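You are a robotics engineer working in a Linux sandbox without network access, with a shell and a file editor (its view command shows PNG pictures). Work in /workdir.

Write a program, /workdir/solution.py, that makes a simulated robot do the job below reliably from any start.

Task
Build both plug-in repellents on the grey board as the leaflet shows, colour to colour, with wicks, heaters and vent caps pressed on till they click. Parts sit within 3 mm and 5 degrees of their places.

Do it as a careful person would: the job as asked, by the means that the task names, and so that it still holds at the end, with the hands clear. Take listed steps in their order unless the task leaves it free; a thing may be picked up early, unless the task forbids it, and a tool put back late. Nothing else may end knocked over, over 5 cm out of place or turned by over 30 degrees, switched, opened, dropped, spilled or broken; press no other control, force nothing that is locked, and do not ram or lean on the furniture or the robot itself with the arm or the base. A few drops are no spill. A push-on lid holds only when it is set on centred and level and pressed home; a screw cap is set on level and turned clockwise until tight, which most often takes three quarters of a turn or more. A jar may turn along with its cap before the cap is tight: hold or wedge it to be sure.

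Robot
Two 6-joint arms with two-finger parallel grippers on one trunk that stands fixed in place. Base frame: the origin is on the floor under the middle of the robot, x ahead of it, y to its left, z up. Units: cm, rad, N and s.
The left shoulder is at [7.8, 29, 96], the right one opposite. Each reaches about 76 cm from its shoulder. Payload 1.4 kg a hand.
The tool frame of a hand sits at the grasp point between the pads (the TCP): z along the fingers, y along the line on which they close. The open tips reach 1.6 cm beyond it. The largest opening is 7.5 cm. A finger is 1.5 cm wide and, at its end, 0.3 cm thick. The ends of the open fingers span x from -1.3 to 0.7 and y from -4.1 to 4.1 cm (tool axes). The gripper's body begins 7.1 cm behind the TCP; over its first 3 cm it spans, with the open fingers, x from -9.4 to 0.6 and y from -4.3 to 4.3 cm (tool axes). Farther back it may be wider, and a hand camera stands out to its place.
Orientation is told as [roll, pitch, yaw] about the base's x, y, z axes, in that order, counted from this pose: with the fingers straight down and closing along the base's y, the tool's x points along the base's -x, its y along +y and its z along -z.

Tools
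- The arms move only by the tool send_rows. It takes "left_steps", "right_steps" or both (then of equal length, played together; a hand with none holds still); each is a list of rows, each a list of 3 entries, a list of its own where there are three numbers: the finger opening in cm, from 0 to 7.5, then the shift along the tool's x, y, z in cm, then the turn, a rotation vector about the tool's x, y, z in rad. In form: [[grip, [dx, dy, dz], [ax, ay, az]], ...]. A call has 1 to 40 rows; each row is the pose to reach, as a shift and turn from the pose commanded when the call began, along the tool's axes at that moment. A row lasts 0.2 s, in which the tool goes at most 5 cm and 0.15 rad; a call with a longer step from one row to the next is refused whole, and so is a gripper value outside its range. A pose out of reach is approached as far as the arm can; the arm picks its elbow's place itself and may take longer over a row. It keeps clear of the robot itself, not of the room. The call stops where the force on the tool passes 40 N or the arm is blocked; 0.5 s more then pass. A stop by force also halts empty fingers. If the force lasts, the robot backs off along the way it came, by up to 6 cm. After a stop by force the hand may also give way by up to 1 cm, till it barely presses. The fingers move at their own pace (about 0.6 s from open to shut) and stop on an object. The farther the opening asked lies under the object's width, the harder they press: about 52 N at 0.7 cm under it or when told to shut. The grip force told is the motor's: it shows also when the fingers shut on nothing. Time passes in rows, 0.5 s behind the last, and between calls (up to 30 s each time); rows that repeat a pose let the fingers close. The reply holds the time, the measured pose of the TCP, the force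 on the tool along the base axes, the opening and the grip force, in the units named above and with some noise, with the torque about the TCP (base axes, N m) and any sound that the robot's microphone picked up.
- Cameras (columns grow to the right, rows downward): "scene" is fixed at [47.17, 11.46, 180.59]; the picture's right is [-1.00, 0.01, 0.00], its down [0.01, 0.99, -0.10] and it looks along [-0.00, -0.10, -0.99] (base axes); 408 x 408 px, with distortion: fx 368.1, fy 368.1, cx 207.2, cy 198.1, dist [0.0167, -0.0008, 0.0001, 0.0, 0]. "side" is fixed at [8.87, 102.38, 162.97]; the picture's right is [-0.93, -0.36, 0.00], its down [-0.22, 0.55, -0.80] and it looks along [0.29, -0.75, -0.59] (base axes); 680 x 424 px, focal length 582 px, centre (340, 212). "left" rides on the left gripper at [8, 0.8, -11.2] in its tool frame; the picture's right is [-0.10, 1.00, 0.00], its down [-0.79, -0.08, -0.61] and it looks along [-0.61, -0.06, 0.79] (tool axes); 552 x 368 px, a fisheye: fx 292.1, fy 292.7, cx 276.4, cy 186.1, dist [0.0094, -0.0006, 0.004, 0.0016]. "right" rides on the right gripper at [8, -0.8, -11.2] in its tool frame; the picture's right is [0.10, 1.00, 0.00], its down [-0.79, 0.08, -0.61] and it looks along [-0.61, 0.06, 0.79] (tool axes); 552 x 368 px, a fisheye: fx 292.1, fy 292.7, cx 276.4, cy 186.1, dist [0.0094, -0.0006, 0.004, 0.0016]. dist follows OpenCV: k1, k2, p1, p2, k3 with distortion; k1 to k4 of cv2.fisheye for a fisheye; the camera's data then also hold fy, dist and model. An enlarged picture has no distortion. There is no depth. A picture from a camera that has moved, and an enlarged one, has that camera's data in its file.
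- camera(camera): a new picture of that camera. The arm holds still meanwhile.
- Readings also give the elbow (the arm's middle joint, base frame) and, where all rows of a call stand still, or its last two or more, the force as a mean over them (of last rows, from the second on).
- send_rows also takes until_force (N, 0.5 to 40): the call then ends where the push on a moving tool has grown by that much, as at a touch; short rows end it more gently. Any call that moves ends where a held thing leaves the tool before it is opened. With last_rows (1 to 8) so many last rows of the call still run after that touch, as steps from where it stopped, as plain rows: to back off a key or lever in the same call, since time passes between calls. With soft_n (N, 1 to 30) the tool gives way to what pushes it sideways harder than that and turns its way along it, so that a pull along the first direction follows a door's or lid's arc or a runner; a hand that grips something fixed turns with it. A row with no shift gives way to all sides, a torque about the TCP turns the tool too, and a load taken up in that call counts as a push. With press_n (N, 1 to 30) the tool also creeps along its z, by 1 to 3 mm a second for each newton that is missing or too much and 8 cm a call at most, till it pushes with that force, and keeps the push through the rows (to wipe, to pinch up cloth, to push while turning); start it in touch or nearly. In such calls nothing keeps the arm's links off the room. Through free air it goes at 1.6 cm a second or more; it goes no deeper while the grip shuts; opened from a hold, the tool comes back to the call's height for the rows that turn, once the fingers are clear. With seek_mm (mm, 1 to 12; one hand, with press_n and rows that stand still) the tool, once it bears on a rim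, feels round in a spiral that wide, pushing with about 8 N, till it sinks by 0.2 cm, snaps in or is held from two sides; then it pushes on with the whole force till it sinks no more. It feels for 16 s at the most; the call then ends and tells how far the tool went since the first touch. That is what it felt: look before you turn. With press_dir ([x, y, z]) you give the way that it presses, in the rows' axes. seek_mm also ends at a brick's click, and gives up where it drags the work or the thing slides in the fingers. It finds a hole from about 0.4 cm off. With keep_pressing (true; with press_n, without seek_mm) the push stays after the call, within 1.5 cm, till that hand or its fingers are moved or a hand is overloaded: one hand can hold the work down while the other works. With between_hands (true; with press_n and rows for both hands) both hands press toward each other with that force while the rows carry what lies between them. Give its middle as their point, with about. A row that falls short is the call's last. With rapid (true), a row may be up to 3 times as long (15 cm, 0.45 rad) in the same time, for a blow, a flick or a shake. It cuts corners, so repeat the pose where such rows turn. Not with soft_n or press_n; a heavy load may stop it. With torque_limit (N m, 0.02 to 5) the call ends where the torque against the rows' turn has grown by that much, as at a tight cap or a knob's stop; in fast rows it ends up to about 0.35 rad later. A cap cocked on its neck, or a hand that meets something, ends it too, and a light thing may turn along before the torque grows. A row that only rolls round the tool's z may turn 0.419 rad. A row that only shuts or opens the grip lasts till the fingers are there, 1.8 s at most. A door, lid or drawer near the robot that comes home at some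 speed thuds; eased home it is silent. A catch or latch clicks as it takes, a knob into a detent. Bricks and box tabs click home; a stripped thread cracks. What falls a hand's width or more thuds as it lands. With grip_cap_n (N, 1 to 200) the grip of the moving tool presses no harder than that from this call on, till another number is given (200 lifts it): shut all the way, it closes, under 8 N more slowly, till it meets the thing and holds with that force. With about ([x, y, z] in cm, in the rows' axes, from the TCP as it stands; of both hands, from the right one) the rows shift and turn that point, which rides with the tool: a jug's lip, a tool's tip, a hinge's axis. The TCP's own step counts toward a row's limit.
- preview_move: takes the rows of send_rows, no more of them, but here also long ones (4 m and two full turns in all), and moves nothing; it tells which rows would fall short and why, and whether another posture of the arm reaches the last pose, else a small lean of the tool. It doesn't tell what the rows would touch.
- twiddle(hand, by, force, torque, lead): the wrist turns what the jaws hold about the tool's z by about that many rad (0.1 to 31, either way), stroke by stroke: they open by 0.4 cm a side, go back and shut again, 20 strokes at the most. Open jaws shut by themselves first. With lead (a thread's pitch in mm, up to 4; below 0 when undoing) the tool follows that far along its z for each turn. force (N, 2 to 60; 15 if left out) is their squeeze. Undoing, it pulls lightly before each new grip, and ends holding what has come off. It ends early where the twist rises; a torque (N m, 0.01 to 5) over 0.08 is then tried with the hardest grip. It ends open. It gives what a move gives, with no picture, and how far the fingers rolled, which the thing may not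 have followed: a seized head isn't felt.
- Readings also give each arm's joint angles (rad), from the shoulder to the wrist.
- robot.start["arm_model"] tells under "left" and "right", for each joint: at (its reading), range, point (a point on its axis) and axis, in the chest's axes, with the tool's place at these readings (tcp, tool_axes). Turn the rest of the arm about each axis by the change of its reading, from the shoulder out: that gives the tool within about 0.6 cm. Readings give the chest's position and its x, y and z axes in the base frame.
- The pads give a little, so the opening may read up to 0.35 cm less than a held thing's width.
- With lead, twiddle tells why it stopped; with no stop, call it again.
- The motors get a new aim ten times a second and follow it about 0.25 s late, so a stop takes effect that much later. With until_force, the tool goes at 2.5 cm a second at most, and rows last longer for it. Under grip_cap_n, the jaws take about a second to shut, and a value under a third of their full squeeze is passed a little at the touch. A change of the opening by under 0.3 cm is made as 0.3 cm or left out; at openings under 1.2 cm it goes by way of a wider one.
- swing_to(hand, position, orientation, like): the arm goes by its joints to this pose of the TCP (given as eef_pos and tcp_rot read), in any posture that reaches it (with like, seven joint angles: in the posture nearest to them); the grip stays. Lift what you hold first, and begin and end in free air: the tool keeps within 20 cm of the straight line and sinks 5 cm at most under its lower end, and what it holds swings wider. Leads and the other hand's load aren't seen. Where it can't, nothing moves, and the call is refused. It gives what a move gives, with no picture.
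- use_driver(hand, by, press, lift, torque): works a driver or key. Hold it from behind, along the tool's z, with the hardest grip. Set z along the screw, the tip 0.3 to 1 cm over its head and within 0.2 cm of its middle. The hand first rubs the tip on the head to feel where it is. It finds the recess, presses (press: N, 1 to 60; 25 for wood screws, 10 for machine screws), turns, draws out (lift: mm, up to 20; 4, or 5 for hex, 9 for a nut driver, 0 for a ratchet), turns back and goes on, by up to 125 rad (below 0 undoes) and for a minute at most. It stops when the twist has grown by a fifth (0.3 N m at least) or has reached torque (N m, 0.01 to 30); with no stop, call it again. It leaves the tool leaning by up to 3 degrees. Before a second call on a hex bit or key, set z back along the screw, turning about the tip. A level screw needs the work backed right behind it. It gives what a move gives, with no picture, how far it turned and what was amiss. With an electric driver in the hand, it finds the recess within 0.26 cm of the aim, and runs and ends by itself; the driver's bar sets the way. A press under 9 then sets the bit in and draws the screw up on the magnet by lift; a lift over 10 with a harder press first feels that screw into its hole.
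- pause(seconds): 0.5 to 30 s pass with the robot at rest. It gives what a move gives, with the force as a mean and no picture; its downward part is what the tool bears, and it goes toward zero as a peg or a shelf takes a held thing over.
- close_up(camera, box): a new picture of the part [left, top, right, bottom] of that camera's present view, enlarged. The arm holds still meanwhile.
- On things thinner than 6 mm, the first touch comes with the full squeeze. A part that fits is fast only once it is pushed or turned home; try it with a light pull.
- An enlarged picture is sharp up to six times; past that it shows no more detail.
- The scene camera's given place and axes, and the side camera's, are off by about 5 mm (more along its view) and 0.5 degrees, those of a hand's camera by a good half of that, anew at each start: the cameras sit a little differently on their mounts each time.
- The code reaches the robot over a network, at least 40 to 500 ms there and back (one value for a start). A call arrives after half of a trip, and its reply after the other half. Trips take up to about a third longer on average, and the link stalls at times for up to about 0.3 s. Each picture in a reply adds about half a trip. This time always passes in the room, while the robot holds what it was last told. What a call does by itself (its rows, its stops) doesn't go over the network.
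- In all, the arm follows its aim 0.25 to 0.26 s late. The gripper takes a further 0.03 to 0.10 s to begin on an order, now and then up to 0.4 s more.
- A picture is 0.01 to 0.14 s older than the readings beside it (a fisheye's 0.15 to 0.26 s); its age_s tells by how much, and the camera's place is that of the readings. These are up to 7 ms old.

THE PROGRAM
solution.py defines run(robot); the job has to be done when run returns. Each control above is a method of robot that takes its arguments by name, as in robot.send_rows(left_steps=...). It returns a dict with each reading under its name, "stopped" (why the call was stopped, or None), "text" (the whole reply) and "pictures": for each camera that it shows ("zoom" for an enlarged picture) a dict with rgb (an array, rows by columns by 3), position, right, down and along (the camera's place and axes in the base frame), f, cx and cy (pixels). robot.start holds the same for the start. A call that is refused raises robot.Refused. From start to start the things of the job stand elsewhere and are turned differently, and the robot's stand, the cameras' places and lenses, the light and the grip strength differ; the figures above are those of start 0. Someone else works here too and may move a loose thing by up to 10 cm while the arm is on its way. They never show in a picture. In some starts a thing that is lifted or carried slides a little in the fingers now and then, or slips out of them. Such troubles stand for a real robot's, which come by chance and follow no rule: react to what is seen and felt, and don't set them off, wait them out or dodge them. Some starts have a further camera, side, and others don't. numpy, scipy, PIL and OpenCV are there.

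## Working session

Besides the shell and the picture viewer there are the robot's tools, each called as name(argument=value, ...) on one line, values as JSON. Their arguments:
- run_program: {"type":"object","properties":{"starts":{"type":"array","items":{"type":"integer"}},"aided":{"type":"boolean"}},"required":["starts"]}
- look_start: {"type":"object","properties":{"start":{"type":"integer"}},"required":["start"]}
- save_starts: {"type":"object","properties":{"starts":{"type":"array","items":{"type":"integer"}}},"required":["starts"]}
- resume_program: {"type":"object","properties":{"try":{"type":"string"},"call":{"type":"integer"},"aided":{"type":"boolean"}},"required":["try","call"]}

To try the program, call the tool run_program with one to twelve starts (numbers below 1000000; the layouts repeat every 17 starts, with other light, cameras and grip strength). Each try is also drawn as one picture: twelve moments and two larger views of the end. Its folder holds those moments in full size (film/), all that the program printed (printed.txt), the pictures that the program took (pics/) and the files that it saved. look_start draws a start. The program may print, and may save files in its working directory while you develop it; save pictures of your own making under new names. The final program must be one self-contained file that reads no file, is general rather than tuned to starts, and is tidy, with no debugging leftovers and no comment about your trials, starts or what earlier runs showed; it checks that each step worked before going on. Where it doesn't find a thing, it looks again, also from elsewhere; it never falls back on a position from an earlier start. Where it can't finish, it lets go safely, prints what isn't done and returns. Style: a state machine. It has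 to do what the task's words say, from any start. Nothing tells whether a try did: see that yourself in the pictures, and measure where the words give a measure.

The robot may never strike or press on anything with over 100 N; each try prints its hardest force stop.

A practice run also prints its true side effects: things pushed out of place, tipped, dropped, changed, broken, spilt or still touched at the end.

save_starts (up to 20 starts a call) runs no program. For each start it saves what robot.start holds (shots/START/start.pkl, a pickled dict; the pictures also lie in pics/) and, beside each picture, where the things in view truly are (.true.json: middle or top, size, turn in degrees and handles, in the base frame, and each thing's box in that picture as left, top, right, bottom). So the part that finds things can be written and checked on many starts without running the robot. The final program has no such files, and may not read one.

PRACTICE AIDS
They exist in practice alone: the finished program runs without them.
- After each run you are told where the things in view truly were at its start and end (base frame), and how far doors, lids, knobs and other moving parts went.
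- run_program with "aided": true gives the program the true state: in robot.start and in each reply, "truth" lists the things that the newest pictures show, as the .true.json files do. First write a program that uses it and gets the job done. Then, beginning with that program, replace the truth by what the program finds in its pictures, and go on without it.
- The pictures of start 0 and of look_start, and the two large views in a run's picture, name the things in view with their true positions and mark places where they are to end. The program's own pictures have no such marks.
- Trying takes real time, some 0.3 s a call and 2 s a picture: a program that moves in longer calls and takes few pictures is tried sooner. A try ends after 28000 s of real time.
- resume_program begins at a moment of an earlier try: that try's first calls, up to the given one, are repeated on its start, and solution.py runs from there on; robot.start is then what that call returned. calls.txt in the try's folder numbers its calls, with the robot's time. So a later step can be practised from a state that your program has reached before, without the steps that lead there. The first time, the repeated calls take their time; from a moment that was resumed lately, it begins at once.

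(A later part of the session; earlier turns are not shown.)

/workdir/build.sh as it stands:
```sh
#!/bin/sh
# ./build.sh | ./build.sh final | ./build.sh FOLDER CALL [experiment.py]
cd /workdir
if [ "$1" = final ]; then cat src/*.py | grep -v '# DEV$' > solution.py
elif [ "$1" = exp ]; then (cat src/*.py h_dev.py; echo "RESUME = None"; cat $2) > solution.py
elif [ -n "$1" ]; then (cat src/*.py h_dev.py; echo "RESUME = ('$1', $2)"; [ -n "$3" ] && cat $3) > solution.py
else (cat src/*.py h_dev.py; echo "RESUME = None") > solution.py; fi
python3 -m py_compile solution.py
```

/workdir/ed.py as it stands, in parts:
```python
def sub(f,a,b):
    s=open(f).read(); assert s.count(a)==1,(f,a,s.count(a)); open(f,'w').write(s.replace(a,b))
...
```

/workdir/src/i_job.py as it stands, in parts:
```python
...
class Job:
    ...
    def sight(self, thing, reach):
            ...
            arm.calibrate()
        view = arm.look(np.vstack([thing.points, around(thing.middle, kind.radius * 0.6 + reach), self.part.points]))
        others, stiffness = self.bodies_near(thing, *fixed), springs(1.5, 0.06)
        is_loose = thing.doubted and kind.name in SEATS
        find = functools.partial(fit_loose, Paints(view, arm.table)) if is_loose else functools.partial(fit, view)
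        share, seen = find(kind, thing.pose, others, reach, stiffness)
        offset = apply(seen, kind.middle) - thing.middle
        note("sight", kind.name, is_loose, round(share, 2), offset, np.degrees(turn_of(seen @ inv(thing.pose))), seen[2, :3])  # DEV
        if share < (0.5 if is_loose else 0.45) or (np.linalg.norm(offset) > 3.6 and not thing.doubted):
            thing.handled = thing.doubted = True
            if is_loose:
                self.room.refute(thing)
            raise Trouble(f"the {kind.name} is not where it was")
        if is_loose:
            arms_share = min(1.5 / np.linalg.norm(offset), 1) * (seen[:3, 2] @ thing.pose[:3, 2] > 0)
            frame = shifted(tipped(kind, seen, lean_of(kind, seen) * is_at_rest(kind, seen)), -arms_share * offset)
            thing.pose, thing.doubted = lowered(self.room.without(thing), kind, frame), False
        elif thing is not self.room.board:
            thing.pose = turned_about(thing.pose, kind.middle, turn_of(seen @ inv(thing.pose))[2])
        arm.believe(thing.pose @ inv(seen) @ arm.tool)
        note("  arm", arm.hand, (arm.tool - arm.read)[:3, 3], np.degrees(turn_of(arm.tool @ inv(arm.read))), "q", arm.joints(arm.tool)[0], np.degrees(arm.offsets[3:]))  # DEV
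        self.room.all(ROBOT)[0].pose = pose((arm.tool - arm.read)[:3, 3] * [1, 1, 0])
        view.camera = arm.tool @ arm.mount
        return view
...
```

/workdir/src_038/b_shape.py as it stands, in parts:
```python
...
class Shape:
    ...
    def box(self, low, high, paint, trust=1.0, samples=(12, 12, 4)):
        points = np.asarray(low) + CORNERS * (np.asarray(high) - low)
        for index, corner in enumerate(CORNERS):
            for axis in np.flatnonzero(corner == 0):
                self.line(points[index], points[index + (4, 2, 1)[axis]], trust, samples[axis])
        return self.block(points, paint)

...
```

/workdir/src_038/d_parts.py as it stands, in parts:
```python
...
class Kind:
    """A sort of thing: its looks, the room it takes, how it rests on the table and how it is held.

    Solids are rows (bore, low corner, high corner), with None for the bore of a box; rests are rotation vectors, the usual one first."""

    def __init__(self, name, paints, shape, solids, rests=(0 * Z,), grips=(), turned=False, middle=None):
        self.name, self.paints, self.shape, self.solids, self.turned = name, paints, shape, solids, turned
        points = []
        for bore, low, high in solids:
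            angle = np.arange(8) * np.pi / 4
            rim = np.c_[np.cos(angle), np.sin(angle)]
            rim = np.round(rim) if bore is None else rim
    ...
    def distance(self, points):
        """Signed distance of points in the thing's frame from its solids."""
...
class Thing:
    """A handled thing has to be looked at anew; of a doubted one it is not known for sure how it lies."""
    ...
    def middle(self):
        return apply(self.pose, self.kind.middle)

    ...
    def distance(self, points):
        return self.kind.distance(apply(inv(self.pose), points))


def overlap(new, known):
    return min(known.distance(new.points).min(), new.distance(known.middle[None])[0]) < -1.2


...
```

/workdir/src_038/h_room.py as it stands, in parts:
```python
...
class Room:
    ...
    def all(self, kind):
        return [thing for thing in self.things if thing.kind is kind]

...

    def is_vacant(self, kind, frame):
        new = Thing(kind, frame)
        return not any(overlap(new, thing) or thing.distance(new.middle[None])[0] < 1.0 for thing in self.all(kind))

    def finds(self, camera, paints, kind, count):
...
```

View /workdir/m.png

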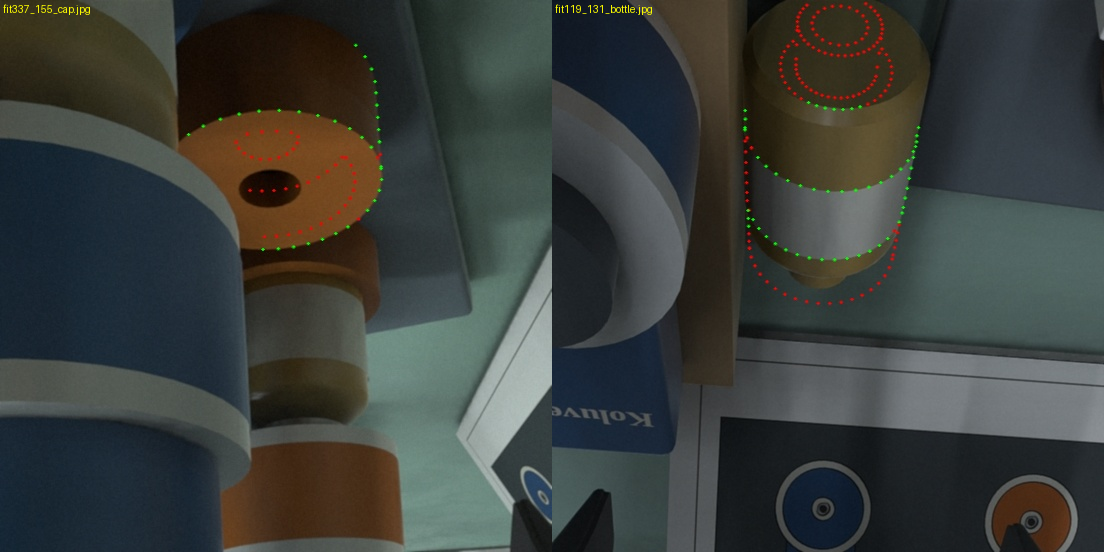

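```bash
cd /workdir; python3 - <<'E'
from ed import *
sub(D,'''    Solids are rows (bore, low corner, high corner), with None for the bore of a box; rests are rotation vectors, the usual one first."""''',
'''    Solids are rows (bore, low corner, high corner), with None for the bore of a box. Rests are rotation vectors, the
    usual one first."""''')
sub(R,'''    def is_vacant(self, kind, frame):
        new = Thing(kind, frame)
        return not any(overlap(new, thing) or thing.distance(new.middle[None])[0] < 1.0 for thing in self.all(kind))
''','''    def is_vacant(self, kind, frame, but=None):
        new, alike = Thing(kind, frame), [thing for thing in self.all(kind) if thing is not but]
        return not any(overlap(new, thing) or thing.distance(new.middle[None])[0] < (0.0 if but else 1.0)
                       for thing in alike)
''')
sub(J,'''        if share < (0.5 if is_loose else 0.45) or (np.linalg.norm(offset) > 3.6 and not thing.doubted):
''','''        if is_loose:
            is_found = share > 0.5 and self.room.is_vacant(thing.kind, seen, thing)
        else:
            is_found = share > 0.45 and (np.linalg.norm(offset) < 3.6 or thing.doubted)
        if not is_found:
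''')
E
sed -n 255,290p src/i_job.py; cat src/g_arm.py
```

```text
            move, part, place = option
            rest = [other.cost if other else 100 for other, thing, seat in options
                    if thing is not part and seat != place]
            return min(rest, default=0) + (1.01 * move.cost - 0.5 * (move.arm is self.arm) if move else 101)

        self.move, self.part, self.place = min(options, key=total)
        note("choose", self.place, self.part.middle, [row[0] and round(float(row[0].cost), 1) for row in options], self.move and (self.move.arm.hand, self.move.grip.width, self.move.seated))  # DEV
        self.presses = 0
        if self.move and self.move.awkwardness < 8:
            return self.fetch
        return self.inspect if self.part.doubted else self.make_room

    def inspect(self):
        """Finds out from close by how a part lies that seems hard to grip."""
        arm, tool = plan_look(self.room.things, self.arms, self.part)
        if arm is None:
            return self.make_room
        self.take_arm(arm)
        arm.gap = 7.5
        arm.travel(self.room.things, tool)
        self.sight(self.part, 3.5)
        return self.choose

    def replan(self, direct=True):
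        """Finds a new way on for the part that is in the hand."""
        arm, self.effort = self.arm, self.effort + 1
        move = plan_move(self.room.things, self.arms, self.part, self.seat(*self.place), self.room.rests(self.part),
                         (arm, arm.grip), direct and self.effort < MOST_EFFORT)
        self.move = (move or self.move._replace(goal=self.move.start, seated=False))._replace(start=self.move.start)
        return self.carry

    # ------------------------------------------------------------ states: moving a part

    def hover(self, thing, tool, height, gap):
        """Brings the hand over a tool pose, which turns with the thing as that is seen.



# ---------------------------------------------------------------- the cameras and the arms

GRIP_FORCE = 30
BACKDROP = Shape().block(CORNERS * [400, 400, 1] + [-200, -200, 30], "unknown")


class Trouble(Exception):
    """A step did not work out; the job looks at the table anew."""


def tucked(heading):
    return np.array([heading, -0.38, 1.66, 1.35, 0.0, 0.0])


def square_box(pixels, lens, least):
    """The smallest square about the pixels that lies in the camera's picture."""
    size = np.array(np.shape(lens["rgb"])[1::-1])
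    low, high = np.clip(pixels.min(0), 0, size), np.clip(pixels.max(0), 0, size)
    side = min(max(*(high - low), least), *size)
    corner = np.clip((low + high - side) / 2, 0, size - side)
    return [int(value) for value in (*corner, *(corner + side))]


def around(point, radius):
    return point + radius * np.r_[np.eye(3), -np.eye(3)]


class FixedCamera:
    def __init__(self, robot, name):
        self.robot, self.name, self.lens = robot, name, robot.start["pictures"][name]

    def overview(self):
        picture = dict(self.robot.camera(camera=self.name)["pictures"][self.name])
        if np.any(picture.get("dist", 0)):
            matrix = np.array([[picture["f"], 0, picture["cx"]], [0, picture["f"], picture["cy"]], [0, 0, 1.0]])
            rgb, distortion = np.ascontiguousarray(picture["rgb"]), np.array(picture["dist"], float)
            picture["rgb"] = cv2.undistort(rgb, matrix, distortion)
        return View(picture)

    def look(self, points):
        """An enlarged picture that takes in these points."""
        box = square_box(View(self.lens).project(points), self.lens, 60)
        return View(self.robot.close_up(camera=self.name, box=box)["pictures"]["zoom"])


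class Arm(Limb):
    """Each call asks for the step from the pose as read to the wanted one, which takes out the joints' sag."""

    def __init__(self, robot, hand):
        super().__init__(hand)
        self.robot, self.lens = robot, robot.start["pictures"][hand]
        self.reply, self.read = robot.start, tool_pose(robot.start, hand)
        self.given_mount = self.mount = inv(self.read) @ View(self.lens).camera
        self.gap, self.mount_share, self.parked, self.clicked = 7.5, 0.65, False, False
        self.table, self.part, self.grip = Paints(View(self.lens)).table, None, None

    @property
    def tool(self):
        return self.as_true(self.read)

    @property
    def opening(self):
        return self.reply[self.hand + "_finger_gap"]

    @property
    def force(self):
        return np.array(self.reply.get(self.hand + "_mean force", self.reply[self.hand + "_wrist_force"]))

    @property
    def fingers(self):
        return fingers_shape(round(self.opening, 2)), self.tool

    def believe(self, tool):
        self.learn(self.read, tool)
        self.take_along()

    def take_along(self):
        if self.part:
            self.part.pose = self.tool @ inv(self.grip.tool)

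    # ------------------------------------------------------------ moving

    def step(self, steps, **options):
        """One call through steps in the tool's frame. Gives why it stopped early, if it did."""
        rows = [[float(self.gap), step[:3, 3].tolist(), turn_of(step).tolist()] for step in steps]
        before, self.reply = self.opening, self.robot.send_rows(**{self.hand + "_steps": rows}, **options)
        self.read = tool_pose(self.reply, self.hand)
        self.take_along()
        heard = str(self.reply.get("heard"))
        self.clicked = (self.clicked or "snap" in heard or "click" in heard) and "pop" not in heard
        if self.part and (self.opening < before - 0.4 or "left the tool" in str(self.reply["stopped"])):
            raise Trouble(f"the {self.part.kind.name} slipped in the fingers")
        return self.reply["stopped"]

    def send(self, tools, **options):
        return self.step(inv(self.read) @ self.as_read(tools), **options)

    def line(self, *stops, pace=1.5, **options):
        """Straight moves from pose to pose, at pace cm a row."""
        tools = [self.tool]
        for end in stops:
            start = tools[-1]
            count = int(max(distance_between(start, end) / pace, angle_between(start, end) / 0.07)) + 1
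            tools += [between(start, end, (row + 1) / count) for row in range(count)]
        return self.send(tools[1:41], **options)

    def settle(self, tool, tolerance, tries=3):
        """Moves till the readings agree with the pose."""
        for _ in range(tries):
            if distance_between(tool, self.tool) < tolerance and angle_between(tool, self.tool) < 0.015:
                break
            self.line(tool)

    def follow(self, corners):
        reads = way_through(self.hand, corners)
        for first in range(0, len(reads) - 1, 39):
            if self.step(inv(self.read) @ reads[first:first + 40]):
                raise Trouble(f"the {self.hand} arm was stopped on its way: {self.reply['stopped']}")
        if distance_between(self.read, reads[-1]) > 4 or angle_between(self.read, reads[-1]) > 0.2:
            raise Trouble(f"the {self.hand} arm fell short")

    def way(self, things, start, end):
        load = apply(inv(self.grip.tool), self.part.kind.cloud) if self.part else None
        corners = plan_way([thing for thing in things if thing is not self.part], self, start, end,
                           (self.opening, self.opening if self.part else self.gap), load)
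        if corners is None:
            self.mishaps.append(self.as_true(forward(self.hand, end)))
            raise Trouble(f"the {self.hand} arm has no clear way")
        return corners

    def travel(self, things, tool):
        """Goes to a pose by a clear way. From the parking place it swings round tucked in, over what isn't surveyed."""
        here, end = self.joints(self.tool)[0], self.joints(tool)[0]
        corners = [here, *self.way(things, tucked(end[0]), end)] if self.parked else self.way(things, here, end)
        self.parked = False
        self.follow(corners)

    def park(self, things):
        """Tucks the arm in and swings it out to the side, clear of the table and of the cameras' view."""
        if not self.parked:
            here = self.joints(self.tool)[0]
            self.follow(self.way(things, here, tucked(here[0])) + [tucked(OUTWARD[self.hand] * np.pi / 2)])
            self.parked = True

    def swing(self, heading):
        """Turns the tucked arm, high over everything, with the fingers wide open."""
        self.gap, self.parked = 7.5, False
        self.follow([self.joints(self.tool)[0], tucked(heading)])

    def touch(self, force, tools):
        """Goes through the poses while creeping down to bear on something with this force."""
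        return self.send(tools, press_n=force, press_dir=(-self.read[2, :3]).tolist())

    def push(self, point, forces):
        """Pushes straight down with a point of the tool, harder and harder till something clicks, and eases off."""
        total = np.eye(4)
        for force in forces:
            if self.clicked:
                break
            step = yielding(self.hand, self.read, apply(self.read, point), self.force - Z * force)
            if self.step([between(np.eye(4), step, part) for part in (0.25, 0.5, 0.75, 1, 1, 1)]):
                return
            note("push", force, self.force, self.tool[:3, 3], self.clicked)  # DEV
            total = total @ step
        if forces:
            self.step([between(np.eye(4), inv(total), part) for part in (0.25, 0.5, 0.75, 1)])

    # ------------------------------------------------------------ gripping

    def set_gap(self, gap, **options):
        self.gap = gap
        self.send([self.tool], **options)

    def grasp(self, part, grip):
        """Shuts the fingers on a part. If they catch on something wider, they try again a little higher."""
        self.set_gap(0.0, grip_cap_n=GRIP_FORCE)
        if self.opening > grip.width + 0.3:
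            note("too wide", self.opening)  # DEV
            self.let_go(grip.gap)
            self.line(shifted(self.tool, Z * 0.3), pace=0.2)
            self.set_gap(0.0)
        note("gripped", self.opening, self.reply[self.hand + "_grip_force"], (inv(part.pose @ grip.tool) @ self.tool)[:3, 3])  # DEV
        part.handled = True
        if not -0.5 < self.opening - grip.width < 0.3:
            self.let_go(grip.gap)
            part.doubted = True
            raise Trouble(f"the fingers missed the {part.kind.name}")
        self.part, self.grip = part, grip

    def still_holds(self):
        """Lets the fingers come to rest, and tells whether they have anything left between them."""
        part, self.part = self.part, None
        self.send([self.tool] * 6)
        self.part = part if self.opening > 0.25 else None
        return self.part is not None

    def let_go(self, gap):
        self.part = None
        for _ in range(3):
            self.set_gap(gap)
            if self.opening > gap - 0.6:
                return
        raise Trouble(f"the {self.hand} hand does not open")

    # ------------------------------------------------------------ seeing

    def zoom(self, pixels, least):
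        picture = self.robot.close_up(camera=self.hand, box=square_box(pixels, self.lens, least))["pictures"]["zoom"]
        self.read = View(picture).camera @ inv(self.given_mount)
        self.take_along()
        return View(picture, self.tool @ self.mount)

    def overview(self):
        return self.zoom(np.array([[self.lens["cx"], self.lens["cy"]]]), np.inf)

    def look(self, points):
        """An enlarged picture of the hand's camera that takes in these points."""
        local = apply(inv(self.tool @ self.mount), points)
        angle = np.arctan2(np.hypot(local[:, 0], local[:, 1]), local[:, 2])
        return self.zoom(unit(local[:, :2]) * angle[:, None] * self.lens["f"] + [self.lens["cx"], self.lens["cy"]], 100)

    def calibrate(self):
        """Finds where the camera truly sits, from the open fingers in its picture."""
        ends = [(x, y * (self.opening / 2 + 1.5), z) for y in (-1, 1) for x, z in ((1, 3), (-2, -2))]
        view = self.look(apply(self.tool, ends))
        (shape, tool), axes, behind = self.fingers, view.camera[:3, :3], [(BACKDROP, view.camera)]
        starts = [slide(view, shape, shifted(tool, farther * axes[:, 2]), behind, 0.8, 0.08)[1]
                  for farther in (0, 0.6, -0.6, 1.2, -1.2)]
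        share, seen = best_of(refine(view, shape, start, behind, tool, springs((0.3, 0.3, 0.7), 0.005, axes),
                                     (0.3, 0.2, 0.12, 0.08, 0.05)) for start in starts)
        if share > self.mount_share:
            self.mount, self.mount_share = inv(seen) @ view.camera, share
        note("mount", round(share, 2), (self.mount - self.given_mount)[:3, 3])  # DEV
```

```bash
cd /workdir; ./build.sh final; python3 lint.py solution.py; grep -n -i -E "note\(|keep\(|DEV|pickle|open\(" solution.py | head; head -40 solution.py; cp -r src src_039; cp solution.py final_039.py
```

```text
unused def __len__
attrs never read set()
undefined set()
long lines 0 of 2270
481:    """The stiffness that ties a fit to its prior pose, from the standard deviations along and about these axes."""
"""Builds two plug-in repellents on the grey board: the bottles, then the wicks, the heaters and the vent caps.

The fixed cameras find the things by their colours. A planner picks the arm, the grip and any stops for a new grip.
Each hand's camera then guides its arm, by fitting the outlines of the things to close pictures. Job, at the end of
the file, is the state machine. Units are cm, rad and N; poses are 4 x 4 matrices.
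"""

import collections
import contextlib
import copy
import functools
import itertools
import math

import cv2
import numpy as np
from scipy.spatial import ConvexHull
from scipy.spatial.transform import Rotation

X, Y, Z = np.eye(3)
HANDS = ("left", "right")


def best_of(rows):
    """The row that has the highest first entry."""
    return max(rows, key=lambda row: row[0])


def ranked(rows):
    """The rows by their first entries, the highest first."""
    return sorted(rows, key=lambda row: -row[0])


# ---------------------------------------------------------------- rigid poses

def turn(vector):
    return cv2.Rodrigues(np.asarray(vector, float))[0]


def turn_of(matrix):
```

run_program(starts=[2024,2025,2026,2027,2028,2029,2030,2031,2032,2033,2034,2035])

```text
start 2024: the program ran to its end; ended at 420 s after 219 calls; force stops 0; side effects: none; picture: runs/039_start2024/film.png
truly, at the start (base frame, cm): repellent board middle [53.5, 15.6, 77.2], turned -92.0 degrees; refill bottle middle [43.3, 54.4, 76.7], turned 77.0 degrees; refill bottle middle [37.0, 19.3, 76.7], turned -115.0 degrees; wick plug middle [37.8, 29.8, 75.1], turned 42.0 degrees; orange heater middle [55.5, 33.4, 79.7], turned -90.0 degrees; orange vent cap middle [51.2, 43.1, 74.8], turned -133.0 degrees; wick plug middle [54.5, -25.8, 75.1], turned -142.0 degrees; blue heater middle [56.3, -2.5, 79.7], turned -85.0 degrees; blue vent cap middle [38.6, 7.9, 74.8], turned -50.0 degrees; parts block middle [52.3, 33.4, 76.3], turned -90.0 degrees; parts block middle [53.1, -2.8, 76.3], turned -85.0 degrees; leaflet middle [74.4, 15.4, 87.3], turned -88.0 degrees
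truly, at the end (base frame, cm): repellent board middle [53.5, 15.6, 77.2], turned -92.0 degrees; refill bottle middle [51.9, 21.2, 77.9], turned 44.0 degrees; refill bottle middle [51.4, 10.2, 77.9], turned -98.0 degrees; wick plug middle [51.9, 21.2, 79.4], turned -131.0 degrees; orange heater middle [54.0, 21.1, 81.4], turned -93.0 degrees; orange vent cap middle [51.8, 21.2, 84.3], turned -167.0 degrees; wick plug middle [51.4, 10.2, 79.4], turned -175.0 degrees; blue heater middle [53.5, 10.1, 81.4], turned -93.0 degrees; blue vent cap middle [51.3, 10.2, 84.3], turned -12.0 degrees
truly, parts that move: pink gift box lid flap turns from 90 (shut) to 0 (open) degrees: 0 at the start, 0 to 0 on the way, 0 at the end; pink gift box right lid wing turns from 90 (shut) to 0 (open) degrees: 0 at the start, 0 to 0 on the way, 0 at the end; pink gift box lid turns from 90 (shut) to 0 (open) degrees: 0 at the start, 0 to 0 on the way, 0 at the end; pink gift box left lid wing turns from 90 (shut) to 0 (open) degrees: 0 at the start, 0 to 0 on the way, 0 at the end; pink gift box back wall turns from 90 (shut) to 0 (open) degrees: -0 at the start, -0 to -0 on the way, -0 at the end; pink gift box right back ear turns from 90 (shut) to 0 (open) degrees: 0 at the start, 0 to 0 on the way, 0 at the end
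Both repellents are built.

start 2025: the program ran to its end; ended at 360 s after 221 calls; force stops 0; side effects: none; picture: runs/039_start2025/film.png
truly, at the start (base frame, cm): repellent board middle [44.3, 5.0, 77.2], turned -90.0 degrees; refill bottle middle [33.9, 19.4, 76.7], turned -159.0 degrees; refill bottle middle [54.5, -26.0, 76.7], turned 179.0 degrees; wick plug middle [30.0, -7.5, 75.1], turned -121.0 degrees; orange heater middle [45.5, 28.2, 79.7], turned -93.0 degrees; orange vent cap middle [51.1, 36.1, 74.8], turned -68.0 degrees; wick plug middle [44.9, -24.9, 75.1], turned 175.0 degrees; blue heater middle [46.4, -16.3, 79.7], turned -98.0 degrees; blue vent cap middle [27.2, 3.5, 74.8], turned -151.0 degrees; pink gift box lid flap middle [39.3, -55.2, 74.1], turned to 0.0 degrees (shut 90.0, open 0.0); pink gift box left lid wing middle [29.0, -63.8, 74.1], turned to 0.0 degrees (shut 90.0, open 0.0); parts block middle [42.3, 28.4, 76.3], turned -93.0 degrees; pink gift box lid middle [39.3, -64.0, 74.1], turned to 0.0 degrees (shut 90.0, open 0.0); pink gift box left back ear middle [28.0, -73.4, 74.1], turned to 0.0 degrees (shut 90.0, open 0.0); leaflet middle [63.6, 2.3, 87.3], turned -89.0 degrees; pink gift box right lid wing middle [49.6, -63.8, 74.1], turned to 0.0 degrees (shut 90.0, open 0.0)
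truly, at the end (base frame, cm): repellent board middle [44.3, 5.0, 77.2], turned -90.0 degrees; refill bottle middle [42.3, 10.4, 77.9], turned -138.0 degrees; refill bottle middle [42.3, -0.4, 77.9], turned -161.0 degrees; wick plug middle [42.3, -0.4, 79.4], turned -164.0 degrees; orange heater middle [44.5, 10.5, 81.4], turned -90.0 degrees; orange vent cap middle [42.3, 10.5, 84.3], turned -113.0 degrees; wick plug middle [42.3, 10.4, 79.4], turned 17.0 degrees; blue heater middle [44.5, -0.5, 81.4], turned -90.0 degrees; blue vent cap middle [42.3, -0.5, 84.3], turned -126.0 degrees
truly, parts that move: pink gift box lid flap turns from 90 (shut) to 0 (open) degrees: 0 at the start, 0 to 0 on the way, 0 at the end; pink gift box left lid wing turns from 90 (shut) to 0 (open) degrees: 0 at the start, 0 to 0 on the way, 0 at the end; pink gift box lid turns from 90 (shut) to 0 (open) degrees: 0 at the start, 0 to 0 on the way, 0 at the end; pink gift box left back ear turns from 90 (shut) to 0 (open) degrees: 0 at the start, 0 to 0 on the way, 0 at the end; pink gift box right lid wing turns from 90 (shut) to 0 (open) degrees: 0 at the start, 0 to 0 on the way, 0 at the end; pink gift box back wall turns from 90 (shut) to 0 (open) degrees: -0 at the start, -0 to -0 on the way, -0 at the end
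Both repellents are built.

start 2026: the program ran to its end; ended at 596 s after 302 calls; force stops 0; side effects: none; picture: runs/039_start2026/film.png
truly, at the start (base frame, cm): repellent board middle [52.3, 3.8, 77.2], turned 88.0 degrees; refill bottle middle [44.5, 33.4, 76.7], turned 55.0 degrees; refill bottle middle [54.1, -22.6, 76.7], turned -98.0 degrees; wick plug middle [39.3, 21.3, 75.1], turned -19.0 degrees; orange heater middle [56.2, 24.0, 79.7], turned -90.0 degrees; orange vent cap middle [54.3, 33.7, 74.8], turned -64.0 degrees; wick plug middle [40.8, 9.5, 75.1], turned 117.0 degrees; blue heater middle [56.2, -14.0, 79.7], turned -90.0 degrees; blue vent cap middle [47.1, -29.6, 74.8], turned 7.0 degrees; parts block middle [53.0, -14.0, 76.3], turned -90.0 degrees; parts block middle [53.0, 24.0, 76.3], turned -90.0 degrees; pink gift box lid flap middle [49.3, -55.2, 74.1], turned to 0.0 degrees (shut 90.0, open 0.0)
truly, at the end (base frame, cm): repellent board middle [52.3, 3.8, 77.2], turned 88.0 degrees; refill bottle middle [54.5, 9.3, 77.9], turned 1.0 degrees; refill bottle middle [54.1, -1.7, 77.9], turned -86.0 degrees; wick plug middle [54.1, -1.7, 79.4], turned -156.0 degrees; orange heater middle [51.9, -1.7, 81.4], turned 88.0 degrees; orange vent cap middle [54.1, -1.8, 84.3], turned -75.0 degrees; wick plug middle [54.5, 9.3, 79.4], turned -179.0 degrees; blue heater middle [52.3, 9.3, 81.4], turned 88.0 degrees; blue vent cap middle [54.5, 9.3, 84.3], turned 0.0 degrees
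truly, parts that move: pink gift box lid flap turns from 90 (shut) to 0 (open) degrees: 0 at the start, 0 to 0 on the way, 0 at the end; pink gift box right lid wing turns from 90 (shut) to 0 (open) degrees: 0 at the start, 0 to 0 on the way, 0 at the end; pink gift box lid turns from 90 (shut) to 0 (open) degrees: 0 at the start, 0 to 0 on the way, 0 at the end; pink gift box left lid wing turns from 90 (shut) to 0 (open) degrees: 0 at the start, 0 to 0 on the way, 0 at the end; pink gift box back wall turns from 90 (shut) to 0 (open) degrees: -0 at the start, -0 to -0 on the way, -0 at the end
Trouble: the fingers missed the bottle
Trouble: the cap is not where it was
Trouble: the cap does not sit on its place
Both repellents are built.

start 2027: the program ran to its end; ended at 325 s after 201 calls; force stops 0; side effects: none; picture: runs/039_start2027/film.png
truly, at the start (base frame, cm): repellent board middle [54.0, 2.3, 77.2], turned -78.0 degrees; refill bottle middle [61.3, 33.7, 76.7], turned -62.0 degrees; refill bottle middle [59.8, -15.0, 76.7], turned 81.0 degrees; wick plug middle [39.8, 41.6, 75.1], turned 111.0 degrees; orange heater middle [47.4, 21.0, 79.7], turned -115.0 degrees; orange vent cap middle [51.2, 33.8, 74.8], turned 88.0 degrees; wick plug middle [38.6, 5.9, 75.1], turned -32.0 degrees; blue heater middle [49.4, -15.9, 79.7], turned -75.0 degrees; blue vent cap middle [37.7, -6.9, 74.8], turned 124.0 degrees; parts block middle [44.5, 22.4, 76.3], turned -115.0 degrees; parts block middle [46.3, -16.7, 76.3], turned -75.0 degrees
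truly, at the end (base frame, cm): repellent board middle [54.0, 2.3, 77.2], turned -78.0 degrees; refill bottle middle [51.0, 7.4, 77.9], turned -51.0 degrees; refill bottle middle [53.2, -3.5, 77.9], turned 63.0 degrees; wick plug middle [51.0, 7.4, 79.4], turned -145.0 degrees; orange heater middle [53.1, 7.8, 81.4], turned -78.0 degrees; orange vent cap middle [50.9, 7.3, 84.3], turned 50.0 degrees; wick plug middle [53.2, -3.5, 79.4], turned 144.0 degrees; blue heater middle [55.3, -3.0, 81.4], turned -78.0 degrees; blue vent cap middle [53.2, -3.4, 84.3], turned 118.0 degrees
truly, parts that move: pink gift box lid flap turns from 90 (shut) to 0 (open) degrees: 0 at the start, 0 to 0 on the way, 0 at the end
Both repellents are built.

start 2028: the program ran to its end; ended at 435 s after 220 calls; force stops 0; side effects: none; picture: runs/039_start2028/film.png
truly, at the start (base frame, cm): repellent board middle [46.2, 6.2, 77.2], turned -79.0 degrees; refill bottle middle [56.3, 37.8, 76.7], turned 167.0 degrees; refill bottle middle [67.1, -29.2, 76.7], turned -174.0 degrees; wick plug middle [65.4, 31.8, 75.1], turned -67.0 degrees; orange heater middle [47.1, 24.0, 79.7], turned -84.0 degrees; orange vent cap middle [46.9, 35.7, 74.8], turned 160.0 degrees; wick plug middle [41.5, -20.0, 75.1], turned -12.0 degrees; blue heater middle [52.9, -13.0, 79.7], turned -91.0 degrees; blue vent cap middle [51.1, -26.1, 74.8], turned 20.0 degrees; parts block middle [49.7, -12.9, 76.3], turned -91.0 degrees; parts block middle [43.9, 23.6, 76.3], turned -84.0 degrees
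truly, at the end (base frame, cm): repellent board middle [46.2, 6.2, 77.2], turned -79.0 degrees; refill bottle middle [43.3, 11.1, 77.9], turned 169.0 degrees; refill bottle middle [45.5, 0.4, 77.9], turned -161.0 degrees; wick plug middle [43.3, 11.1, 79.4], turned -124.0 degrees; orange heater middle [45.5, 11.6, 81.4], turned -79.0 degrees; orange vent cap middle [43.3, 11.2, 84.3], turned 123.0 degrees; wick plug middle [45.5, 0.4, 79.4], turned 150.0 degrees; blue heater middle [47.5, 0.8, 81.4], turned -79.0 degrees; blue vent cap middle [45.4, 0.4, 84.3], turned 52.0 degrees
truly, parts that move: pink gift box lid flap turns from 90 (shut) to 0 (open) degrees: 0 at the start, 0 to 0 on the way, 0 at the end; pink gift box right lid wing turns from 90 (shut) to 0 (open) degrees: 0 at the start, 0 to 0 on the way, 0 at the end; pink gift box lid turns from 90 (shut) to 0 (open) degrees: 0 at the start, 0 to 0 on the way, 0 at the end; pink gift box right back ear turns from 90 (shut) to 0 (open) degrees: 0 at the start, 0 to 0 on the way, 0 at the end; pink gift box left lid wing turns from 90 (shut) to 0 (open) degrees: 0 at the start, 0 to 0 on the way, 0 at the end
Trouble: the bottle slipped in the fingers
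Both repellents are built.

start 2029: the program ran to its end; ended at 329 s after 211 calls; force stops 0; side effects: none; picture: runs/039_start2029/film.png
truly, at the start (base frame, cm): repellent board middle [54.0, 16.8, 77.2], turned -76.0 degrees; refill bottle middle [51.0, 46.0, 76.7], turned -59.0 degrees; refill bottle middle [53.9, -14.1, 76.7], turned -79.0 degrees; wick plug middle [40.8, 7.9, 75.1], turned 1.0 degrees; orange heater middle [53.0, 37.1, 79.7], turned -97.0 degrees; orange vent cap middle [37.7, 27.0, 74.8], turned -173.0 degrees; wick plug middle [64.6, -27.4, 75.1], turned -174.0 degrees; blue heater middle [56.1, -3.5, 79.7], turned -92.0 degrees; blue vent cap middle [41.3, -14.0, 74.8], turned -37.0 degrees; pink gift box left lid wing middle [39.0, -53.8, 74.1], turned to 0.0 degrees (shut 90.0, open 0.0); pink gift box left back ear middle [38.0, -63.4, 74.1], turned to 0.0 degrees (shut 90.0, open 0.0); pink gift box lid flap middle [49.3, -45.2, 74.1], turned to 0.0 degrees (shut 90.0, open 0.0); pink gift box lid middle [49.3, -54.0, 74.1], turned to 0.0 degrees (shut 90.0, open 0.0); parts block middle [49.8, 37.5, 76.3], turned -97.0 degrees; pink gift box back wall middle [49.3, -63.3, 74.1], turned to -0.0 degrees (shut 90.0, open 0.0); pink gift box left side middle [38.0, -73.2, 74.1], turned to 0.0 degrees (shut 90.0, open 0.0)
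truly, at the end (base frame, cm): repellent board middle [54.0, 16.8, 77.2], turned -76.0 degrees; refill bottle middle [50.7, 21.7, 77.9], turned -46.0 degrees; refill bottle middle [53.5, 11.0, 77.9], turned -65.0 degrees; wick plug middle [50.7, 21.7, 79.4], turned -112.0 degrees; orange heater middle [52.9, 22.2, 81.4], turned -76.0 degrees; orange vent cap middle [50.7, 21.7, 84.3], turned -164.0 degrees; wick plug middle [53.5, 11.0, 79.4], turned -164.0 degrees; blue heater middle [55.5, 11.6, 81.4], turned -76.0 degrees; blue vent cap middle [53.4, 11.0, 84.3], turned -1.0 degrees
truly, parts that move: pink gift box left lid wing turns from 90 (shut) to 0 (open) degrees: 0 at the start, 0 to 0 on the way, 0 at the end; pink gift box left back ear turns from 90 (shut) to 0 (open) degrees: 0 at the start, 0 to 0 on the way, 0 at the end; pink gift box lid flap turns from 90 (shut) to 0 (open) degrees: 0 at the start, 0 to 0 on the way, 0 at the end; pink gift box lid turns from 90 (shut) to 0 (open) degrees: 0 at the start, 0 to 0 on the way, 0 at the end; pink gift box back wall turns from 90 (shut) to 0 (open) degrees: -0 at the start, -0 to -0 on the way, -0 at the end; pink gift box left side turns from 90 (shut) to 0 (open) degrees: 0 at the start, 0 to 0 on the way, 0 at the end; pink gift box right lid wing turns from 90 (shut) to 0 (open) degrees: 0 at the start, 0 to 0 on the way, 0 at the end; pink gift box right back ear turns from 90 (shut) to 0 (open) degrees: 0 at the start, 0 to 0 on the way, 0 at the end
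Both repellents are built.

start 2030: the program ran to its end; ended at 1685 s after 928 calls; force stops 0; side effects: rb vent0 on the floor; picture: runs/039_start2030/film.png
truly, at the start (base frame, cm): repellent board middle [57.3, 0.4, 77.2], turned -77.0 degrees; refill bottle middle [50.4, 32.8, 76.7], turned -42.0 degrees; refill bottle middle [42.8, -10.5, 76.7], turned -66.0 degrees; wick plug middle [42.6, 3.8, 75.1], turned -122.0 degrees; orange heater middle [57.5, 19.0, 79.7], turned -90.0 degrees; orange vent cap middle [66.1, 33.0, 74.8], turned -25.0 degrees; wick plug middle [44.7, -26.0, 75.1], turned 145.0 degrees; blue heater middle [61.9, -19.6, 79.7], turned -80.0 degrees; blue vent cap middle [55.0, -31.0, 74.8], turned -93.0 degrees; parts block middle [54.3, 19.1, 76.3], turned -90.0 degrees; parts block middle [58.8, -20.1, 76.3], turned -80.0 degrees
truly, at the end (base frame, cm): repellent board middle [57.3, 0.4, 77.2], turned -77.0 degrees; refill bottle middle [54.2, 5.4, 77.9], turned -28.0 degrees; refill bottle middle [56.7, -5.3, 77.9], turned -72.0 degrees; wick plug middle [54.2, 5.4, 79.4], turned -102.0 degrees; orange heater middle [56.3, 5.9, 81.4], turned -79.0 degrees; orange vent cap middle [36.2, 34.3, 0.8], turned -81.0 degrees; wick plug middle [56.7, -5.3, 79.4], turned 99.0 degrees; blue heater middle [58.8, -4.9, 81.4], turned -77.0 degrees; blue vent cap middle [56.6, -5.3, 84.3], turned -70.0 degrees
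truly, parts that move: pink gift box lid flap turns from 90 (shut) to 0 (open) degrees: 0 at the start, 0 to 0 on the way, 0 at the end; pink gift box left lid wing turns from 90 (shut) to 0 (open) degrees: 0 at the start, 0 to 0 on the way, 0 at the end; pink gift box lid turns from 90 (shut) to 0 (open) degrees: 0 at the start, 0 to 0 on the way, 0 at the end; pink gift box right lid wing turns from 90 (shut) to 0 (open) degrees: 0 at the start, 0 to 0 on the way, 0 at the end
Trouble: the cap is not where it was
Trouble: the cap slipped in the fingers
Trouble: the cap slipped in the fingers
Trouble: the cap is not where it was
Trouble: no cap is in sight
Trouble: no cap is in sight
Trouble: no cap is in sight
Not done: orange cap

start 2031: the program ran to its end; ended at 432 s after 229 calls; force stops 0; side effects: none; picture: runs/039_start2031/film.png
truly, at the start (base frame, cm): repellent board middle [47.7, 7.8, 77.2], turned 132.0 degrees; refill bottle middle [61.7, 20.9, 76.7], turned 22.0 degrees; refill bottle middle [46.9, -27.1, 76.7], turned 153.0 degrees; wick plug middle [58.6, 31.3, 75.1], turned 7.0 degrees; orange heater middle [74.5, 22.7, 79.7], turned -137.0 degrees; orange vent cap middle [75.6, 43.5, 74.8], turned 86.0 degrees; wick plug middle [64.6, 12.6, 75.1], turned -161.0 degrees; blue heater middle [43.6, -7.9, 79.7], turned -133.0 degrees; blue vent cap middle [29.4, 5.0, 74.8], turned 145.0 degrees; parts block middle [41.3, -5.7, 76.3], turned -133.0 degrees; pink gift box lid flap middle [10.0, -31.5, 74.1], turned to 0.0 degrees (shut 90.0, open 0.0)
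truly, at the end (base frame, cm): repellent board middle [47.7, 7.8, 77.2], turned 132.0 degrees; refill bottle middle [45.5, 13.1, 77.9], turned -86.0 degrees; refill bottle middle [52.8, 5.0, 77.9], turned 171.0 degrees; wick plug middle [45.5, 13.1, 79.4], turned 82.0 degrees; orange heater middle [51.2, 3.5, 81.4], turned 131.0 degrees; orange vent cap middle [52.9, 5.0, 84.3], turned 55.0 degrees; wick plug middle [52.8, 5.0, 79.4], turned 33.0 degrees; blue heater middle [43.9, 11.8, 81.4], turned 131.0 degrees; blue vent cap middle [45.5, 13.2, 84.3], turned 177.0 degrees; leaflet middle [11.4, -65.1, 87.3], turned -135.0 degrees; pink gift box right back ear middle [5.1, -52.3, 74.1], turned to 0.0 degrees (shut 90.0, open 0.0); pink gift box right lid wing middle [11.2, -44.8, 74.1], turned to 0.0 degrees (shut 90.0, open 0.0); pink gift box right side middle [-1.8, -59.2, 74.1], turned to 0.0 degrees (shut 90.0, open 0.0); pink gift box back wall middle [-2.9, -44.3, 74.1], turned to -0.0 degrees (shut 90.0, open 0.0); pink gift box lid middle [3.7, -37.7, 74.1], turned to 0.0 degrees (shut 90.0, open 0.0); pink gift box middle [-9.8, -51.2, 74.1], turned -45.0 degrees
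truly, parts that move: pink gift box lid flap turns from 90 (shut) to 0 (open) degrees: 0 at the start, 0 to 0 on the way, 0 at the end; pink gift box front wall turns from 90 (shut) to 0 (open) degrees: -0 at the start, -0 to -0 on the way, -0 at the end; pink gift box wall top turns from 90 (shut) to 0 (open) degrees: -0 at the start, -0 to -0 on the way, -0 at the end; pink gift box right back ear turns from 90 (shut) to 0 (open) degrees: 0 at the start, 0 to 0 on the way, 0 at the end; pink gift box right lid wing turns from 90 (shut) to 0 (open) degrees: 0 at the start, 0 to 0 on the way, 0 at the end; pink gift box right side turns from 90 (shut) to 0 (open) degrees: 0 at the start, 0 to 0 on the way, 0 at the end; pink gift box back wall turns from 90 (shut) to 0 (open) degrees: -0 at the start, -0 to -0 on the way, -0 at the end; pink gift box lid turns from 90 (shut) to 0 (open) degrees: 0 at the start, 0 to 0 on the way, 0 at the end
Both repellents are built.

start 2032: the program ran to its end; ended at 512 s after 291 calls; force stops 0; side effects: none; picture: runs/039_start2032/film.png
truly, at the start (base frame, cm): repellent board middle [47.6, 0.5, 77.2], turned -79.0 degrees; refill bottle middle [32.4, 30.7, 76.7], turned 143.0 degrees; refill bottle middle [71.8, -27.9, 76.7], turned -148.0 degrees; wick plug middle [60.3, 30.2, 75.1], turned -111.0 degrees; orange heater middle [49.5, 24.1, 79.7], turned -75.0 degrees; orange vent cap middle [51.8, 38.8, 74.8], turned -121.0 degrees; wick plug middle [46.1, -37.7, 75.1], turned 163.0 degrees; blue heater middle [46.1, -20.8, 79.7], turned -114.0 degrees; blue vent cap middle [34.4, -7.5, 74.8], turned 54.0 degrees; parts block middle [43.2, -19.5, 76.3], turned -114.0 degrees; parts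 block middle [46.4, 23.2, 76.3], turned -75.0 degrees; leaflet middle [69.0, -2.1, 87.3], turned -92.0 degrees
truly, at the end (base frame, cm): repellent board middle [47.6, 0.5, 77.2], turned -79.0 degrees; refill bottle middle [44.7, 5.6, 77.9], turned -156.0 degrees; refill bottle middle [46.8, -5.3, 77.9], turned -156.0 degrees; wick plug middle [46.8, -5.3, 79.4], turned -102.0 degrees; orange heater middle [46.8, 6.0, 81.4], turned -79.0 degrees; orange vent cap middle [44.6, 5.6, 84.3], turned -141.0 degrees; wick plug middle [44.7, 5.6, 79.4], turned 178.0 degrees; blue heater middle [48.9, -4.9, 81.4], turned -79.0 degrees; blue vent cap middle [46.7, -5.3, 84.3], turned 5.0 degrees
truly, parts that move: pink gift box lid flap turns from 90 (shut) to 0 (open) degrees: 0 at the start, 0 to 0 on the way, 0 at the end; pink gift box right lid wing turns from 90 (shut) to 0 (open) degrees: 0 at the start, 0 to 0 on the way, 0 at the end; pink gift box lid turns from 90 (shut) to 0 (open) degrees: 0 at the start, 0 to 0 on the way, 0 at the end; pink gift box left lid wing turns from 90 (shut) to 0 (open) degrees: 0 at the start, 0 to 0 on the way, 0 at the end; pink gift box back wall turns from 90 (shut) to 0 (open) degrees: -0 at the start, -0 to -0 on the way, -0 at the end; pink gift box right back ear turns from 90 (shut) to 0 (open) degrees: 0 at the start, 0 to 0 on the way, 0 at the end
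Trouble: the wick slipped in the fingers
Trouble: the block is not where it was
Both repellents are built.

start 2033: the program ran to its end; ended at 585 s after 289 calls; force stops 0; side effects: none; picture: runs/039_start2033/film.png
truly, at the start (base frame, cm): repellent board middle [51.3, 12.4, 77.2], turned -16.0 degrees; refill bottle middle [56.5, 28.0, 76.7], turned 113.0 degrees; refill bottle middle [42.9, -30.4, 76.7], turned -34.0 degrees; wick plug middle [63.2, 34.5, 75.1], turned -173.0 degrees; orange heater middle [71.2, 19.5, 79.7], turned -142.0 degrees; orange vent cap middle [76.3, 30.8, 74.8], turned 162.0 degrees; wick plug middle [33.8, -19.5, 75.1], turned 98.0 degrees; blue heater middle [39.6, -6.1, 79.7], turned -119.0 degrees; blue vent cap middle [22.1, -10.8, 74.8], turned 58.0 degrees; parts block middle [36.8, -4.5, 76.3], turned -119.0 degrees; pink gift box lid flap middle [10.0, -31.5, 74.1], turned to 0.0 degrees (shut 90.0, open 0.0); leaflet middle [68.2, -8.7, 87.3], turned -136.0 degrees; pink gift box lid middle [3.7, -37.7, 74.1], turned to 0.0 degrees (shut 90.0, open 0.0); pink gift box right lid wing middle [11.2, -44.8, 74.1], turned to 0.0 degrees (shut 90.0, open 0.0)
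truly, at the end (base frame, cm): repellent board middle [51.3, 12.4, 77.2], turned -16.0 degrees; refill bottle middle [56.2, 9.0, 77.9], turned -137.0 degrees; refill bottle middle [45.6, 12.1, 77.9], turned 47.0 degrees; wick plug middle [56.2, 9.0, 79.4], turned -48.0 degrees; orange heater middle [46.1, 14.2, 81.4], turned -16.0 degrees; orange vent cap middle [45.5, 12.0, 84.3], turned 136.0 degrees; wick plug middle [45.6, 12.1, 79.4], turned -66.0 degrees; blue heater middle [56.7, 11.1, 81.4], turned -16.0 degrees; blue vent cap middle [56.1, 9.0, 84.3], turned -73.0 degrees; leaflet middle [11.4, -65.1, 87.3], turned -135.0 degrees; pink gift box right back ear middle [5.1, -52.3, 74.1], turned to 0.0 degrees (shut 90.0, open 0.0); pink gift box right lid wing middle [11.2, -44.8, 74.1], turned to 0.0 degrees (shut 90.0, open 0.0); pink gift box back wall middle [-2.9, -44.3, 74.1], turned to -0.0 degrees (shut 90.0, open 0.0); pink gift box right side middle [-1.8, -59.2, 74.1], turned to 0.0 degrees (shut 90.0, open 0.0); pink gift box lid middle [3.7, -37.7, 74.1], turned to 0.0 degrees (shut 90.0, open 0.0); pink gift box middle [-9.8, -51.2, 74.1], turned -45.0 degrees
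truly, parts that move: pink gift box lid flap turns from 90 (shut) to 0 (open) degrees: 0 at the start, 0 to 0 on the way, 0 at the end; pink gift box lid turns from 90 (shut) to 0 (open) degrees: 0 at the start, 0 to 0 on the way, 0 at the end; pink gift box right lid wing turns from 90 (shut) to 0 (open) degrees: 0 at the start, 0 to 0 on the way, 0 at the end; pink gift box right back ear turns from 90 (shut) to 0 (open) degrees: 0 at the start, 0 to 0 on the way, 0 at the end; pink gift box right side turns from 90 (shut) to 0 (open) degrees: 0 at the start, 0 to 0 on the way, 0 at the end; pink gift box right front ear turns from 90 (shut) to 0 (open) degrees: -0 at the start, -0 to -0 on the way, -0 at the end; pink gift box back wall turns from 90 (shut) to 0 (open) degrees: -0 at the start, -0 to -0 on the way, -0 at the end
Trouble: the bottle does not sit on its place
Trouble: the bottle is not where it was
Trouble: the wick is not where it was
Both repellents are built.

start 2034: the program ran to its end; ended at 554 s after 291 calls; force stops 0; side effects: none; picture: runs/039_start2034/film.png
truly, at the start (base frame, cm): repellent board middle [49.8, 13.5, 77.2], turned 117.0 degrees; refill bottle middle [71.1, 29.4, 76.7], turned -127.0 degrees; refill bottle middle [47.0, -23.2, 76.7], turned -6.0 degrees; wick plug middle [77.5, 21.1, 75.1], turned 134.0 degrees; orange heater middle [69.7, 17.3, 79.7], turned -141.0 degrees; orange vent cap middle [72.3, 39.1, 74.8], turned -130.0 degrees; wick plug middle [26.9, 3.2, 75.1], turned 131.0 degrees; blue heater middle [38.5, -3.1, 79.7], turned -126.0 degrees; blue vent cap middle [30.2, -11.2, 74.8], turned 94.0 degrees; parts block middle [35.9, -1.3, 76.3], turned -126.0 degrees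; pink gift box lid flap middle [10.0, -31.5, 74.1], turned to 0.0 degrees (shut 90.0, open 0.0); pink gift box lid middle [3.7, -37.7, 74.1], turned to 0.0 degrees (shut 90.0, open 0.0)
truly, at the end (base frame, cm): repellent board middle [49.8, 13.5, 77.2], turned 117.0 degrees; refill bottle middle [54.2, 9.5, 77.9], turned 174.0 degrees; refill bottle middle [49.1, 19.3, 77.9], turned 2.0 degrees; wick plug middle [54.2, 9.5, 79.4], turned -119.0 degrees; orange heater middle [52.1, 8.5, 81.4], turned 117.0 degrees; orange vent cap middle [54.1, 9.5, 84.3], turned -156.0 degrees; wick plug middle [49.1, 19.3, 79.4], turned 111.0 degrees; blue heater middle [47.1, 18.3, 81.4], turned 117.0 degrees; blue vent cap middle [49.0, 19.3, 84.3], turned 151.0 degrees; leaflet middle [11.4, -65.1, 87.3], turned -135.0 degrees; pink gift box right back ear middle [5.1, -52.3, 74.1], turned to 0.0 degrees (shut 90.0, open 0.0); pink gift box right lid wing middle [11.2, -44.8, 74.1], turned to 0.0 degrees (shut 90.0, open 0.0); pink gift box back wall middle [-2.9, -44.3, 74.1], turned to -0.0 degrees (shut 90.0, open 0.0); pink gift box right side middle [-1.8, -59.2, 74.1], turned to 0.0 degrees (shut 90.0, open 0.0); pink gift box lid middle [3.7, -37.7, 74.1], turned to 0.0 degrees (shut 90.0, open 0.0); pink gift box middle [-9.8, -51.2, 74.1], turned -45.0 degrees
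truly, parts that move: pink gift box lid flap turns from 90 (shut) to 0 (open) degrees: 0 at the start, 0 to 0 on the way, 0 at the end; pink gift box lid turns from 90 (shut) to 0 (open) degrees: 0 at the start, 0 to 0 on the way, 0 at the end; pink gift box right lid wing turns from 90 (shut) to 0 (open) degrees: 0 at the start, 0 to 0 on the way, 0 at the end; pink gift box right back ear turns from 90 (shut) to 0 (open) degrees: 0 at the start, 0 to 0 on the way, 0 at the end; pink gift box back wall turns from 90 (shut) to 0 (open) degrees: -0 at the start, -0 to -0 on the way, -0 at the end; pink gift box right side turns from 90 (shut) to 0 (open) degrees: 0 at the start, 0 to 0 on the way, 0 at the end
Trouble: the fingers missed the bottle
Trouble: the wick slipped in the fingers
Trouble: the board is not where it was
Trouble: the heater slipped in the fingers
Both repellents are built.

start 2035: the program ran to its end; ended at 389 s after 219 calls; force stops 0; side effects: none; picture: runs/039_start2035/film.png
truly, at the start (base frame, cm): repellent board middle [55.4, 6.8, 77.2], turned -85.0 degrees; refill bottle middle [57.9, 33.6, 76.7], turned 113.0 degrees; refill bottle middle [36.6, -13.5, 76.7], turned -46.0 degrees; wick plug middle [38.0, 4.9, 75.1], turned -155.0 degrees; orange heater middle [56.4, 24.2, 79.7], turned -95.0 degrees; orange vent cap middle [36.6, 34.2, 74.8], turned -58.0 degrees; wick plug middle [41.6, -5.0, 75.1], turned -20.0 degrees; blue heater middle [55.2, -14.0, 79.7], turned -88.0 degrees; blue vent cap middle [39.7, -31.0, 74.8], turned 148.0 degrees; parts block middle [52.0, -14.1, 76.3], turned -88.0 degrees; parts block middle [53.2, 24.5, 76.3], turned -95.0 degrees
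truly, at the end (base frame, cm): repellent board middle [55.4, 6.8, 77.2], turned -85.0 degrees; refill bottle middle [53.0, 12.1, 77.9], turned 128.0 degrees; refill bottle middle [54.0, 1.1, 77.9], turned 9.0 degrees; wick plug middle [53.0, 12.1, 79.4], turned -90.0 degrees; orange heater middle [55.1, 12.3, 81.4], turned -85.0 degrees; orange vent cap middle [53.0, 12.1, 84.3], turned -85.0 degrees; wick plug middle [54.0, 1.1, 79.4], turned -143.0 degrees; blue heater middle [56.1, 1.3, 81.4], turned -84.0 degrees; blue vent cap middle [54.0, 1.1, 84.3], turned -180.0 degrees
truly, parts that move: pink gift box lid flap turns from 90 (shut) to 0 (open) degrees: 0 at the start, 0 to 0 on the way, 0 at the end; pink gift box left lid wing turns from 90 (shut) to 0 (open) degrees: 0 at the start, 0 to 0 on the way, 0 at the end; pink gift box lid turns from 90 (shut) to 0 (open) degrees: 0 at the start, 0 to 0 on the way, 0 at the end; pink gift box right lid wing turns from 90 (shut) to 0 (open) degrees: 0 at the start, 0 to 0 on the way, 0 at the end; pink gift box left back ear turns from 90 (shut) to 0 (open) degrees: 0 at the start, 0 to 0 on the way, 0 at the end; pink gift box back wall turns from 90 (shut) to 0 (open) degrees: -0 at the start, -0 to -0 on the way, -0 at the end
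Both repellents are built.
```

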